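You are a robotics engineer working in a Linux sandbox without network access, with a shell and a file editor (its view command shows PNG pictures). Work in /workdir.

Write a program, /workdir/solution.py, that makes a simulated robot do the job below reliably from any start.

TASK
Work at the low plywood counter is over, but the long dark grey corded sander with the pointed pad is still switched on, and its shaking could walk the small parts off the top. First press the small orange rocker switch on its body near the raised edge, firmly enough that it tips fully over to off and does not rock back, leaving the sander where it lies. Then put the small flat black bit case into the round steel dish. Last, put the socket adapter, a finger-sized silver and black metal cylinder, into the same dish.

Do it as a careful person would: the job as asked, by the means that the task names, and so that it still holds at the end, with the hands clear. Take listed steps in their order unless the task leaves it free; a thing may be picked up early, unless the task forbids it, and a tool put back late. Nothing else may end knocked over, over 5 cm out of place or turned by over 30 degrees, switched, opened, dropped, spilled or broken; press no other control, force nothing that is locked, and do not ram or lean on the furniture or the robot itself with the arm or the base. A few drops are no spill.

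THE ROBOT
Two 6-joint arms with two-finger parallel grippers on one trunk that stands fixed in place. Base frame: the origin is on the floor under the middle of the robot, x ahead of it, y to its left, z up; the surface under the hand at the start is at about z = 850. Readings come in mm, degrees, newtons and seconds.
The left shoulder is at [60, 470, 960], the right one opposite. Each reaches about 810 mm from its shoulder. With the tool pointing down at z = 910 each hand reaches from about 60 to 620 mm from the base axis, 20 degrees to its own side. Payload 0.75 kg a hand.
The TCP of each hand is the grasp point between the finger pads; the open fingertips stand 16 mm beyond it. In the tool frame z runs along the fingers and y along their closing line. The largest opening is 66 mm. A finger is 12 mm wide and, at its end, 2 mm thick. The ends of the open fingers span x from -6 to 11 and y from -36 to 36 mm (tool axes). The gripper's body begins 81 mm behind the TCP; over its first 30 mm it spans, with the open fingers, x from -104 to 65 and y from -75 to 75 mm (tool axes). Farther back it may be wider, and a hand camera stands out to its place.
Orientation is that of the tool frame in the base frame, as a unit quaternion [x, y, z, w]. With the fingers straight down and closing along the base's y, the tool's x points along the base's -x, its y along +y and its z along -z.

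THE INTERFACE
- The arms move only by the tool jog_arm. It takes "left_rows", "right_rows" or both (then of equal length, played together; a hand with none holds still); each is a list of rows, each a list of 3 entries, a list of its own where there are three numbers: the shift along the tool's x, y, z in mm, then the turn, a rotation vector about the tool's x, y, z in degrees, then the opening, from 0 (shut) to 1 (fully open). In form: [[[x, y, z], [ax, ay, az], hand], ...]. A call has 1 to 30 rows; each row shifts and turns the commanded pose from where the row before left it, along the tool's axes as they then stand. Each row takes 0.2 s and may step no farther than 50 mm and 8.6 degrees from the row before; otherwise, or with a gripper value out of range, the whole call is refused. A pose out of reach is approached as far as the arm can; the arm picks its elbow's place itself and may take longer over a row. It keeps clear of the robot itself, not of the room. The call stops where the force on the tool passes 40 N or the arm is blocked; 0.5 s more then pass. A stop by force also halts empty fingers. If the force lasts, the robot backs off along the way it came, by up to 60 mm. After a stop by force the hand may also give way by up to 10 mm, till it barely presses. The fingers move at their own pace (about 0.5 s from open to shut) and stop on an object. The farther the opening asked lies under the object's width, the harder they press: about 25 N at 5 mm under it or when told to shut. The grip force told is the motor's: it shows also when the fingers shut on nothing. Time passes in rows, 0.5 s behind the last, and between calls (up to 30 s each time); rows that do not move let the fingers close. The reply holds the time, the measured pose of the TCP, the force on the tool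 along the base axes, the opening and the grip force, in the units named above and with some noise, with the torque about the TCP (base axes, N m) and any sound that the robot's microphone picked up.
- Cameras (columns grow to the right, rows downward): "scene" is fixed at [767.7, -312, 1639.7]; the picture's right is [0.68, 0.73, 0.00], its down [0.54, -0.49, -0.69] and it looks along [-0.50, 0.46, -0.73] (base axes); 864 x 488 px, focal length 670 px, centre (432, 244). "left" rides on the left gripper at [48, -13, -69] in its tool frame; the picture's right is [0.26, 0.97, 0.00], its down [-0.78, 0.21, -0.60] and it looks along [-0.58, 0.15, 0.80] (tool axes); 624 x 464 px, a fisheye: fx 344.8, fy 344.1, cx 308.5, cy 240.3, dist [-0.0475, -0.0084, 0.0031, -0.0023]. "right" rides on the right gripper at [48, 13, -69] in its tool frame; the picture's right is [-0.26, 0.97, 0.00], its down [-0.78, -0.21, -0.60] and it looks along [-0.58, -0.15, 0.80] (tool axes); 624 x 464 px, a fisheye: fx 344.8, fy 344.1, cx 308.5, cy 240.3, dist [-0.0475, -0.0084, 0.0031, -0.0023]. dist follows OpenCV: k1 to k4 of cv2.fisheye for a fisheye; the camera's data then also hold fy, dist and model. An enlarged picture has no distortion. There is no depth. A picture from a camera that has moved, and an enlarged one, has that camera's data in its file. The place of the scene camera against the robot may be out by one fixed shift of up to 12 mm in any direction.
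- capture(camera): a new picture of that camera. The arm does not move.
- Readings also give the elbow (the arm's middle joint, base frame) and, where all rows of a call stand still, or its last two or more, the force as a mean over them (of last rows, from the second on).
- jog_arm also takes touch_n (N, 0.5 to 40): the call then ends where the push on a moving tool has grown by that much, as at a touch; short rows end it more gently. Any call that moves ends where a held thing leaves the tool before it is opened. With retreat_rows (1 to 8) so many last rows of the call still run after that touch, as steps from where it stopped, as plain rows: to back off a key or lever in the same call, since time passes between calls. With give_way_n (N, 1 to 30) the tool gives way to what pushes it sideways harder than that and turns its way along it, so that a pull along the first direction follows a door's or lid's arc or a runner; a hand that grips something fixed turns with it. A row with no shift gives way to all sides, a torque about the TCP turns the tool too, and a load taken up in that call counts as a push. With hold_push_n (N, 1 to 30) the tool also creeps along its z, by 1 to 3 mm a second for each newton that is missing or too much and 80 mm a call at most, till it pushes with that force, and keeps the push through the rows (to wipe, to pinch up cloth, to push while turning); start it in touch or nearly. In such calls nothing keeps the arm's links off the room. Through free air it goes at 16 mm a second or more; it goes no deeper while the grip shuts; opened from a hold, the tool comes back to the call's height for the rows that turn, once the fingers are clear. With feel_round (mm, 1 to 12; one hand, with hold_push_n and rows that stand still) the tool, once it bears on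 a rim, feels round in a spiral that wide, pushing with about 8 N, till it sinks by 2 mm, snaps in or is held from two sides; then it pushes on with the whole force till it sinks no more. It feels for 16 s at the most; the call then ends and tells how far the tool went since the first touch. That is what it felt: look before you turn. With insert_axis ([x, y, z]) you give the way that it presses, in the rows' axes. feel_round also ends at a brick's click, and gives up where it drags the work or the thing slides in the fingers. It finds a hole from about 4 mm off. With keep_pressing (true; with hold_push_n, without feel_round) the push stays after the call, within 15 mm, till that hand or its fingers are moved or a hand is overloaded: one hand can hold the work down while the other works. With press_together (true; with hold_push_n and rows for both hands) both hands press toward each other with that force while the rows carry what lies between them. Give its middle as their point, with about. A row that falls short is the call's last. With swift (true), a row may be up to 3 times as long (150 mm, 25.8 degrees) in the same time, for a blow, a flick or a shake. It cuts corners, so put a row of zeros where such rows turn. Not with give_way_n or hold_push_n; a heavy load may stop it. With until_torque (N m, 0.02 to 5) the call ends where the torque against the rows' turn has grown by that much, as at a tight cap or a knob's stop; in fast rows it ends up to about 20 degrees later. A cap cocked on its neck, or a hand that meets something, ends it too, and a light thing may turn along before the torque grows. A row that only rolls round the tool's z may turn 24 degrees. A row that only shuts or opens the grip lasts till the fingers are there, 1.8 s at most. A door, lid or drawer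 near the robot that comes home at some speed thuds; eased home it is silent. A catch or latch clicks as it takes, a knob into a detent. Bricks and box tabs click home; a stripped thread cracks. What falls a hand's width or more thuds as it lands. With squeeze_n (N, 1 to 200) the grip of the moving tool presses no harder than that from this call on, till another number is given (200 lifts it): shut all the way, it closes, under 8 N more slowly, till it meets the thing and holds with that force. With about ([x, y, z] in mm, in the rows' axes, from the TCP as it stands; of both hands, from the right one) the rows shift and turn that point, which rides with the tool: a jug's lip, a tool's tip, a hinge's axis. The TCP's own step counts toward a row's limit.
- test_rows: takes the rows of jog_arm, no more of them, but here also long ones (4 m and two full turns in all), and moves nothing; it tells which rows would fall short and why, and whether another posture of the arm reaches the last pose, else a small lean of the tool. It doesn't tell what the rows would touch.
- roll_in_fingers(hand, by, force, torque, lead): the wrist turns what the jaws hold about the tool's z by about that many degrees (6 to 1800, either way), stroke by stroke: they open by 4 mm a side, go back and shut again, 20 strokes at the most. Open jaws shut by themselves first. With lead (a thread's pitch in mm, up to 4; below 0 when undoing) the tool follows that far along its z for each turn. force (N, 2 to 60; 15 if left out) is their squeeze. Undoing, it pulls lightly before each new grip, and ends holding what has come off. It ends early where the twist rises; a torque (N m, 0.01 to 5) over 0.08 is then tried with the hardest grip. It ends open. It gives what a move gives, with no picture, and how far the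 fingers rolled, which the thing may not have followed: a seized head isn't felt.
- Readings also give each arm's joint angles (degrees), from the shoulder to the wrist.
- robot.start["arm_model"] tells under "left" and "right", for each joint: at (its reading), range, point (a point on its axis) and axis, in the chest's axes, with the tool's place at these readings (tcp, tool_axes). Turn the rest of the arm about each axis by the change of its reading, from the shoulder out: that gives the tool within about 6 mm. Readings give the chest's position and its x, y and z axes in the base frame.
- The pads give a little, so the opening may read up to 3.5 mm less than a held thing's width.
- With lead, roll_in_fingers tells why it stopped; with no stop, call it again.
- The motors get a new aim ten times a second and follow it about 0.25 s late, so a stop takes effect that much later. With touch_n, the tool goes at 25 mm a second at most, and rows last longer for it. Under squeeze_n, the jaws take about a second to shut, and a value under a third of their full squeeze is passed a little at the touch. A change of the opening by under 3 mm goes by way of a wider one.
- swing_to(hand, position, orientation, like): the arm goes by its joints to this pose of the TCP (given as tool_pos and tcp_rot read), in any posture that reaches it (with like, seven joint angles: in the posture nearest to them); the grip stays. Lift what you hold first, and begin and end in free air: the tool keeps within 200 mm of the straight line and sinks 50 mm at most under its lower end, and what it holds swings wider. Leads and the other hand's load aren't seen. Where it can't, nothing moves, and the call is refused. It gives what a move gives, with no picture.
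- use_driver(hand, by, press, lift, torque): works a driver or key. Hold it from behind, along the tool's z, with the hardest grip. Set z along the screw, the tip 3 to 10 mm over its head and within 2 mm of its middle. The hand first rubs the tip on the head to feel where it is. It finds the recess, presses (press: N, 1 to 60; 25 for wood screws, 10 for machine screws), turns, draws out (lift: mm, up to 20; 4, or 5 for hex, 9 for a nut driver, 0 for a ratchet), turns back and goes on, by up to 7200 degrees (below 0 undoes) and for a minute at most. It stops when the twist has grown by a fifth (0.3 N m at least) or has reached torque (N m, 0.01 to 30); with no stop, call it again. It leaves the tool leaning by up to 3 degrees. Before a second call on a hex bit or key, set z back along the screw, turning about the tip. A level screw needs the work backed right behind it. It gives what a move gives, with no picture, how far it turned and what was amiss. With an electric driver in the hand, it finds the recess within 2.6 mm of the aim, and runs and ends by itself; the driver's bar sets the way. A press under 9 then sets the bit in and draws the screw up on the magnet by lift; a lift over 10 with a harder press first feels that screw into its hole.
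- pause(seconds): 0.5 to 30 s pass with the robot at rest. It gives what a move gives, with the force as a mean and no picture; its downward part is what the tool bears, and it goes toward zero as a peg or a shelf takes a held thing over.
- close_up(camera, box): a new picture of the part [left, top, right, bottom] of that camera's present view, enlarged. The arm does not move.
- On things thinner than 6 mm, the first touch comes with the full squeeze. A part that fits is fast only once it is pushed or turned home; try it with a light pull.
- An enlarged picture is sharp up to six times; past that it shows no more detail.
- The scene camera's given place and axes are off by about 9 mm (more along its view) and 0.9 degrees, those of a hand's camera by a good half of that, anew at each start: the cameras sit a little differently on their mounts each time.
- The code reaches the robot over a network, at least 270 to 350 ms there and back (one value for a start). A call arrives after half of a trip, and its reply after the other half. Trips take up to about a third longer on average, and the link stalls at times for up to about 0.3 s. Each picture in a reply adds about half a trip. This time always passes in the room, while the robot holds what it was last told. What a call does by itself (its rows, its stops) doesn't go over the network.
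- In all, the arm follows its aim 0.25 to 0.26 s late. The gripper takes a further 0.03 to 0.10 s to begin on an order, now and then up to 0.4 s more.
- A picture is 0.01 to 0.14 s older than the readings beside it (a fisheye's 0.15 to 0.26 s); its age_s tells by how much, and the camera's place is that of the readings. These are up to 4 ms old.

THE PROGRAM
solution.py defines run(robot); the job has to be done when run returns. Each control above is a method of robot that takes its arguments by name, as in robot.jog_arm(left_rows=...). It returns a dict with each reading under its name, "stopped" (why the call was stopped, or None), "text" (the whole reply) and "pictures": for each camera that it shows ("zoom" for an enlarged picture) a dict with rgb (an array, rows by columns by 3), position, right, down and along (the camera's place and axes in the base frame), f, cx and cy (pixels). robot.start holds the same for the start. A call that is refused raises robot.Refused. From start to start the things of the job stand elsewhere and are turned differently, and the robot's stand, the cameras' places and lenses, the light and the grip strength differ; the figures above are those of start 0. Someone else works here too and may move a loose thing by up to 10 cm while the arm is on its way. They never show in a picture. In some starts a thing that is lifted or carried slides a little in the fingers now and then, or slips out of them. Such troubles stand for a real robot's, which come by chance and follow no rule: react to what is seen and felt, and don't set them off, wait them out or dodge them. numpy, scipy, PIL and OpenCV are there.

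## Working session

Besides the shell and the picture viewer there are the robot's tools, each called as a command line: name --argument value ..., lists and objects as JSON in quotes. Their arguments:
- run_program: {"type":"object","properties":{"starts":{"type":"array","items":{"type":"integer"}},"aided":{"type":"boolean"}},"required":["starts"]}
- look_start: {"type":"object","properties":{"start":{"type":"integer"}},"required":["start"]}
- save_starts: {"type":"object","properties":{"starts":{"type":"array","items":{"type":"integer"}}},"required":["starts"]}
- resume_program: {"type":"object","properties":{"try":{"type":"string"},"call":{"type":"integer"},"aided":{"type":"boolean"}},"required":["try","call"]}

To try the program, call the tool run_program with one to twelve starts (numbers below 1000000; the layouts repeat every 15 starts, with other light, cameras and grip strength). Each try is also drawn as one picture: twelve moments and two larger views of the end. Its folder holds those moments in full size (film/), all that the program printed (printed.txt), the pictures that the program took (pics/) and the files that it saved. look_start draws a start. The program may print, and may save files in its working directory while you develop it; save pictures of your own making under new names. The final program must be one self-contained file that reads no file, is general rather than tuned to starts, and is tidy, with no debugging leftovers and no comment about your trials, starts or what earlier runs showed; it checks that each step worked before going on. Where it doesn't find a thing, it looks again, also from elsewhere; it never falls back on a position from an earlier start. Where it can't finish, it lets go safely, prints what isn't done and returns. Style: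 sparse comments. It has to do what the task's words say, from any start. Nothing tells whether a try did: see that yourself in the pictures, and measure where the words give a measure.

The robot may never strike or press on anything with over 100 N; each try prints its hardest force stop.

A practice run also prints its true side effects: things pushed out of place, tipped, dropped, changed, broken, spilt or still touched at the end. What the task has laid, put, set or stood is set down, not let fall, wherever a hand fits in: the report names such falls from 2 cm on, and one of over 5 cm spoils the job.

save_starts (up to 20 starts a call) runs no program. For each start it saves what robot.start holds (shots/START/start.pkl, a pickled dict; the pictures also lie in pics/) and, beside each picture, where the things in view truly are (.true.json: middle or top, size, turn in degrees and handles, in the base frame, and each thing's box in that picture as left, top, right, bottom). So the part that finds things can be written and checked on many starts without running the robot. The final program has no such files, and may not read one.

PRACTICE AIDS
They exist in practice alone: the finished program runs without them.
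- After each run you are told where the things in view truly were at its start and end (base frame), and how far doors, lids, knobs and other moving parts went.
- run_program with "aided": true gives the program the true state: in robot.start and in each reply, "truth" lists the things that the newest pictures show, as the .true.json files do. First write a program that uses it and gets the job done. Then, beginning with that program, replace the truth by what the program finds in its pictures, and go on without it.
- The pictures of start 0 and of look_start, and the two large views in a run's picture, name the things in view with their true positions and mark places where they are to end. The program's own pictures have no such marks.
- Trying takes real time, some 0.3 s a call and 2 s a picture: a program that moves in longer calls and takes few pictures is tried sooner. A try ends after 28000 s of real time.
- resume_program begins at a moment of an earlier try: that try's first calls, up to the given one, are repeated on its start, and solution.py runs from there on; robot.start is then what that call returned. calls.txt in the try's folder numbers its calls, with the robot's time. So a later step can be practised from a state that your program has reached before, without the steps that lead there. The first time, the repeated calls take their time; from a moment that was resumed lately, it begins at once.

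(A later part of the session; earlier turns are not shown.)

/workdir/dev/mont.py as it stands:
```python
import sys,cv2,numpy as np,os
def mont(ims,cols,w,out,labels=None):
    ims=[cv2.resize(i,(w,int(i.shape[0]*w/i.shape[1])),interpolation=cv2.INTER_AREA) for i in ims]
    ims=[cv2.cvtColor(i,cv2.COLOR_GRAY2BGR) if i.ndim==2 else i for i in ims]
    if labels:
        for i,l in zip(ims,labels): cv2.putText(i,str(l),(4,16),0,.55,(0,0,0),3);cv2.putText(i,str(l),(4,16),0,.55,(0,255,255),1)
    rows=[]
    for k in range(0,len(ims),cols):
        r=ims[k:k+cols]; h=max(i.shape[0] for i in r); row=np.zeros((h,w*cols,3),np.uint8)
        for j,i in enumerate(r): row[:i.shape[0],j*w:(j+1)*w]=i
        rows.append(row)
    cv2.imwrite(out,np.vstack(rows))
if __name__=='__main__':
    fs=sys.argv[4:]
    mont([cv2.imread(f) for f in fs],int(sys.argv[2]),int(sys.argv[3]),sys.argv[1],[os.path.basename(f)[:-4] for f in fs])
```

View /workdir/runs/022_start145/film.png

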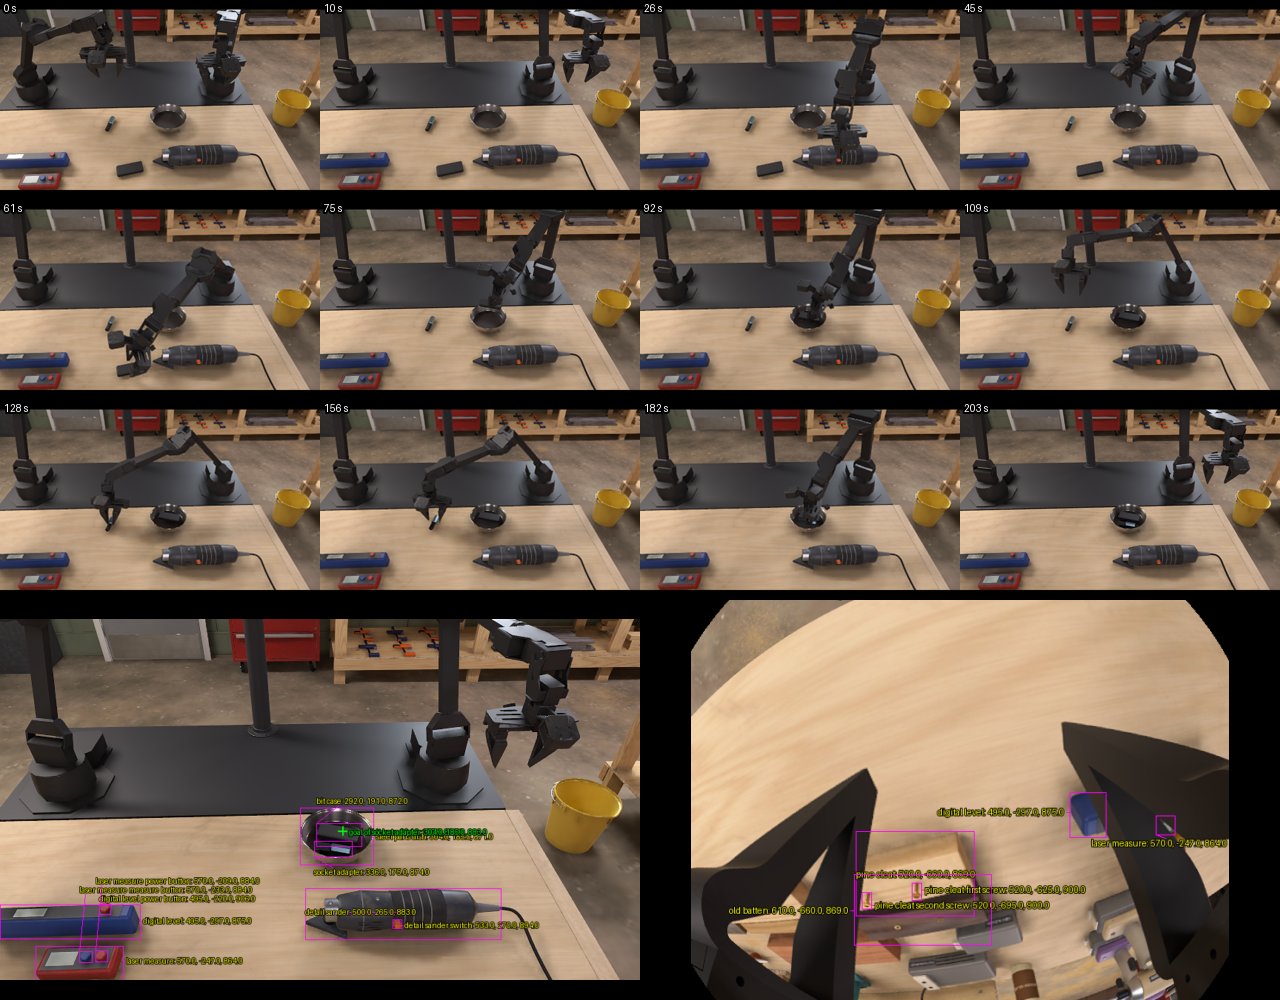

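```bash
cd /workdir; grep -lE "left the tool|not in the fingers" runs/*/printed.txt | tr '\n' ' '; echo; ls -d runs/*_start* | wc -l; for f in $(grep -lE "left the tool|not in the fingers" runs/01[0-9]*/trace.txt runs/02*/trace.txt 2>/dev/null); do echo == $f; grep -E -B5 "SETBACK.*(left the tool|not in the fingers)" $f | cut -c1-135; done | head -120
```

```text
runs/010_start13/printed.txt runs/011_start3/printed.txt runs/013_start19/printed.txt runs/014_start24/printed.txt runs/015_start34/printed.txt runs/015_start35/printed.txt runs/015_start37/printed.txt runs/015_start38/printed.txt runs/015_start43/printed.txt runs/016_start45/printed.txt runs/016_start47/printed.txt runs/016_start48/printed.txt runs/016_start49/printed.txt runs/016_start50/printed.txt runs/016_start51/printed.txt runs/016_start53/printed.txt runs/016_start54/printed.txt runs/016_start56/printed.txt runs/017_start67/printed.txt runs/017_start70/printed.txt runs/018_start106/printed.txt runs/020_start61/printed.txt runs/020_start64/printed.txt runs/022_start132/printed.txt runs/022_start134/printed.txt runs/022_start136/printed.txt runs/022_start139/printed.txt runs/022_start145/printed.txt 
127
== runs/010_start13/trace.txt
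46    TRUE bit case [384.0, -147.0, 874.0] -148.0 0
46 # held [-0.  -0.1 11.7] [ 1.1  0.4 12.7] 1.0 0.72 [-0.3  0.7  0. ]
47    TRUE bit case [377.0, -147.0, 858.0] -140.0 0
47    EVENT None stopped in row 4 (right hand): the held thing left the tool; the commanded pose is now the measured one
47 r tip [ 384.1 -149.2  916.1] e [-1.5  0.6  3.4] lead [0. 0.] F [-0. -0. -2.] w 0.0 ['stopped in row 4 (right hand): the held thing l
47 # SETBACK the right arm was stopped: stopped in row 4 (right hand): the held thing left the tool; the commanded pose is now the meas
== runs/011_start3/trace.txt
40 r tip [ 432.7 -182.1  871.4] e [-1.5 -0.8 -2.5] lead [-1.5 -0.5] F [ -1.  -1. -11.] w 39.3 
41 # held [ 2.2 -0.3 12.8] [ 1.3 -0.5 14.4] [ 2.3  0.1 14. ] 0.86 0.77 [ 0.9  0.5 -0. ]
42    TRUE bit case [434.0, -187.0, 858.0] -135.0 0
42    EVENT None stopped in row 3 (right hand): the held thing left the tool; the commanded pose is now the measured one
42 r tip [ 431.1 -183.   912.7] e [0.  0.4 1.7] lead [0. 0.] F [ 0. -1. -1.] w 0.0 ['stopped in row 3 (right hand): the held thing left
42 # SETBACK the right arm was stopped: stopped in row 3 (right hand): the held thing left the tool; the commanded pose is now the meas
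== runs/013_start19/trace.txt
76 r tip [ 318.  -143.3  854. ] e [-0.1 -0.1  0.1] lead [0.6 0.3] F [2. 2. 6.] w 47.9 
77    TRUE socket adapter [321.0, -158.0, 861.0] -75.0 1
78    TRUE socket adapter [316.0, -150.0, 860.0] -76.0 22
78    EVENT None stopped in row 7 (right hand): the held thing left the tool; the commanded pose is now the measured one
78 r tip [ 318.  -143.2  920.6] e [ 1.9  0.7 -0.8] lead [0. 0.] F [6. 3. 6.] w 0.0 ['stopped in row 7 (right hand): the held thing left
78 # SETBACK the right arm was stopped in row 7 (right hand): the held thing left the tool; the commanded pose is now the measured one
== runs/014_start24/trace.txt
87 r tip [ 377.7 -275.5  855.8] e [-0.5 -0.2 -1.2] lead [-0.7 -0.4] F [-5. -7. -2.] w 47.7 
88    TRUE socket adapter [376.0, -281.0, 860.0] -65.0 23
89    TRUE socket adapter [371.0, -275.0, 860.0] -64.0 22
89    EVENT None stopped in row 7 (right hand): the held thing left the tool; the commanded pose is now the measured one
89 r tip [ 377.2 -274.7  922. ] e [ 0.4 -0.5 -4.3] lead [0. 0.] F [3. 2. 3.] w 0.0 ['stopped in row 7 (right hand): the held thing left
89 # SETBACK the right arm was stopped in row 7 (right hand): the held thing left the tool; the commanded pose is now the measured one
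--
109 r tip [ 371.1 -270.2  853.4] e [ 0.  -0.2  0.6] lead [ 0.6 -0.5] F [-12. -10.   2.] w 47.4 
110    TRUE socket adapter [370.0, -276.0, 860.0] -64.0 22
111    TRUE socket adapter [368.0, -268.0, 864.0] -61.0 65
111    EVENT thud None
111 r tip [ 371.3 -270.4  921. ] e [-1.1 -1.6 -0.3] lead [-1.5 -0.5] F [ -1.  -2. -10.] w 0.0 
111 # SETBACK the socket adapter is not in the fingers
== runs/015_start34/trace.txt
40 r tip [ 552.2 -102.8  855.2] e [-0.7 -0.3  0.4] lead [0.6 0.3] F [-12.  -9.   3.] w 66.0 
41    TRUE bit case [554.0, -106.0, 858.0] -138.0 0
42    TRUE bit case [550.0, -105.0, 858.0] -137.0 0
42    EVENT None stopped in row 7 (right hand): the held thing left the tool; the commanded pose is now the measured one
42 r tip [ 552.7 -104.6  921.8] e [ 0.6  0.  -7.9] lead [0. 0.] F [10.  7.  4.] w 0.0 ['stopped in row 7 (right hand): the held thing l
42 # SETBACK the right arm was stopped in row 7 (right hand): the held thing left the tool; the commanded pose is now the measured one
== runs/015_start35/trace.txt
72 r tip [ 224.9 -297.   861.5] e [ 0.4  0.  -0.1] lead [0.6 0.3] F [ 1. -0.  8.] w 48.1 
73 r tip [ 224.9 -297.   854.7] e [-0.9  0.6 -0.1] lead [0.6 0.3] F [-0.  1.  7.] w 48.1 
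74    TRUE socket adapter [219.0, -298.0, 861.0] -118.0 1
75    TRUE socket adapter [223.0, -290.0, 860.0] -111.0 22
75 r tip [ 223.9 -296.6  921.1] e [ 1.3 -0.9  2.9] lead [-1.5 -0.5] F [ 1.  1. -9.] w 0.0 
75 # SETBACK the socket adapter is not in the fingers
--
94 r tip [ 231.  -286.4  916.4] e [-1.5 -0.6  1.4] lead [-1.5 -0.5] F [  1.  -1. -10.] w 19.5 
95 # held [11.8 -0.9  4.1] [ 8.9 -2.   9.8] [10.9  0.   9.4] 0.68 0.61 [-1.3  0.5 -0.8]
96    TRUE socket adapter [232.0, -158.0, 860.0] -124.0 68
96    EVENT thud stopped in row 13 (right hand): the held thing left the tool; the commanded pose is now the measured one
96 r tip [308.4  33.6 922.4] e [ -41.  -171.1  -13. ] lead [0. 0.] F [ 7. 13.  0.] w 0.0 ['stopped in row 13 (right hand): the held thi
96 # SETBACK the right arm was stopped in row 13 (right hand): the held thing left the tool; the commanded pose is now the measured one
--
112 r tip [ 238.3 -157.4  861.9] e [-0.  -0.4  0.3] lead [0.6 0.3] F [2. 1. 7.] w 48.1 
113 r tip [ 238.3 -157.4  855.5] e [-0.2  0.  -0.4] lead [0.6 0.3] F [2. 1. 5.] w 48.1 
114    TRUE socket adapter [231.0, -158.0, 860.0] -124.0 68
115    TRUE socket adapter [224.0, -146.0, 860.0] -115.0 158
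115 r tip [ 237.6 -157.2  921.5] e [ 0.  -0.1  3.2] lead [-1.5 -0.5] F [ 2.  1. -8.] w 0.0 
115 # SETBACK the socket adapter is not in the fingers
== runs/015_start37/trace.txt
38 r tip [ 529.6 -144.7  850.9] e [-0.2 -0.7 -0.9] lead [0.6 0.3] F [-8. -7.  2.] w 65.9 
39    TRUE bit case [528.0, -137.0, 858.0] 175.0 0
40    TRUE bit case [525.0, -141.0, 858.0] 175.0 0
40    EVENT None stopped in row 7 (right hand): the held thing left the tool; the commanded pose is now the measured one
40 r tip [ 529.8 -145.   916.9] e [-0.7  0.8 -1. ] lead [0. 0.] F [-0. -1. -1.] w 0.0 ['stopped in row 7 (right hand): the held thing l
40 # SETBACK the right arm was stopped in row 7 (right hand): the held thing left the tool; the commanded pose is now the measured one
== runs/015_start38/trace.txt
39 r tip [525.5 -55.  855.6] e [-1.   0.2  0.3] lead [0.6 0.3] F [12.  5. 10.] w 65.9 
40    TRUE bit case [525.0, -60.0, 858.0] -95.0 0
41    TRUE bit case [524.0, -61.0, 858.0] -95.0 0
41    EVENT None stopped in row 7 (right hand): the held thing left the tool; the commanded pose is now the measured one
41 r tip [524.  -54.6 922.7] e [  0.6  -0.1 -11.3] lead [0. 0.] F [12. 10.  4.] w 0.0 ['stopped in row 7 (right hand): the held thing l
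41 # SETBACK the right arm was stopped in row 7 (right hand): the held thing left the tool; the commanded pose is now the measured one
== runs/015_start43/trace.txt
39    TRUE bit case [383.0, -144.0, 859.0] -146.0 1
39 # held [ 5.4  3.4 71.2] [21.6  5.1 12.1] [ 5.1  0.  12.1] 0.0 0.94 [-1.2  0.7  1.2]
40    TRUE bit case [383.0, -144.0, 858.0] -146.0 0
40    EVENT None stopped in row 1 (right hand): the held thing left the tool; the commanded pose is now the measured one
40 r tip [279.4  11.3 919.7] e [ 112.2 -161.     1.8] lead [0. 0.] F [-6. -5. -4.] w 0.0 ['stopped in row 1 (right hand): the held thin
40 # SETBACK the right arm was stopped in row 1 (right hand): the held thing left the tool; the commanded pose is now the measured one
== runs/016_start45/trace.txt
43    TRUE bit case [293.0, 152.0, 932.0] 65.0 2
43 l tip [290.4 153.3 919.6] e [ 2.  -0.2  5.9] lead [-1.5  0.3] F [ 12. -13.  -3.] w 39.3 
44    TRUE bit case [290.0, 154.0, 926.0] 65.0 1
44 l tip [290.4 153.3 919.6] e [-1.1  1.   0.3] lead [ 0.6 -0.5] F [-10.  10.  -3.] w 39.3 
45    TRUE bit case [286.0, 153.0, 900.0] 65.0 0
46 # SETBACK the bit case is not in the fingers
--
123    TRUE socket adapter [261.0, 160.0, 935.0] -114.0 10
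123 l tip [267.4 166.4 921.3] e [-1.3  1.6  0.3] lead [ 0.6 -0.5] F [-10.  12.  -4.] w 19.9 
124    TRUE bit case [307.0, 147.0, 885.0] 78.0 51
124    TRUE socket adapter [228.0, 185.0, 860.0] -105.0 65
125    TRUE socket adapter [229.0, 185.0, 860.0] -105.0 68
125 # SETBACK the socket adapter is not in the fingers
== runs/016_start47/trace.txt
33 l tip [545.6  55.  868.1] e [0.8 0.3 2. ] lead [0.5 0.3] F [ 3. -4.  6.] w 66.0 
34 l tip [545.6  55.  863.1] e [ 0.3  1.7 -3.2] lead [0.3 0.3] F [ 9. -9.  5.] w 66.0 
35 l tip [545.6  55.  856.2] e [ 0.4  0.7 -0. ] lead [0.6 0.3] F [ 6. -7.  4.] w 66.0 
37    TRUE bit case [548.0, 62.0, 858.0] 160.0 0
37 l tip [546.6  54.8 921.9] e [ 0.  -0.1  1.4] lead [-1.5 -0.5] F [ 11. -12.  -3.] w 11.8 
37 # SETBACK the bit case is not in the fingers
--
70 # held [18.8  1.9 60.5] [30.1 -4.8  1. ] [ 2.6  0.  13.5] 0.0 0.86 [-0.3  0.9 -0.5]
70 # DROP bit case 100 -40 -113.43 [239.2 184.6 870.7]
71    TRUE bit case [545.0, 57.0, 858.0] 145.0 0
71    EVENT None stopped in row 1 (left hand): the held thing left the tool; the commanded pose is now the measured one
71 l tip [546.8  59.1 947.1] e [  1.1   0.3 -25. ] lead [0. 0.] F [ 4. -3.  2.] w 0.0 ['stopped in row 1 (left hand): the held thing le
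71 # SETBACK the left arm was stopped in row 1 (left hand): the held thing left the tool; the commanded pose is now the measured one
--
94 l tip [475.1   5.8 855.2] e [-0.8  0.1  0.1] lead [0.6 0.3] F [-6.  7.  2.] w 66.0 
95    TRUE bit case [476.0, 8.0, 858.0] 145.0 0
96    TRUE bit case [473.0, 13.0, 858.0] 154.0 0
96    EVENT None stopped in row 7 (left hand): the held thing left the tool; the commanded pose is now the measured one
96 l tip [474.6   5.2 922.4] e [ 1.1  0.4 -0.5] lead [0. 0.] F [ 7. -8.  3.] w 0.0 ['stopped in row 7 (left hand): the held thing left 
96 # SETBACK the left arm was stopped in row 7 (left hand): the held thing left the tool; the commanded pose is now the measured one
--
```

```bash
cd /workdir; a=runs/022_start145/pics; b=runs/022_start139/pics; c=runs/022_start140/pics; python3 dev/mont.py /tmp/m.png 4 390 $a/089_left.png $a/108_left.png $a/115_left.png $a/129_left.png $b/091_right.png $b/113_right.png $b/138_right.png $b/149_right.png $c/005_scene.png $c/036_right.png $c/044_scene.png $c/048_right.png
```

```text
(no output)
```

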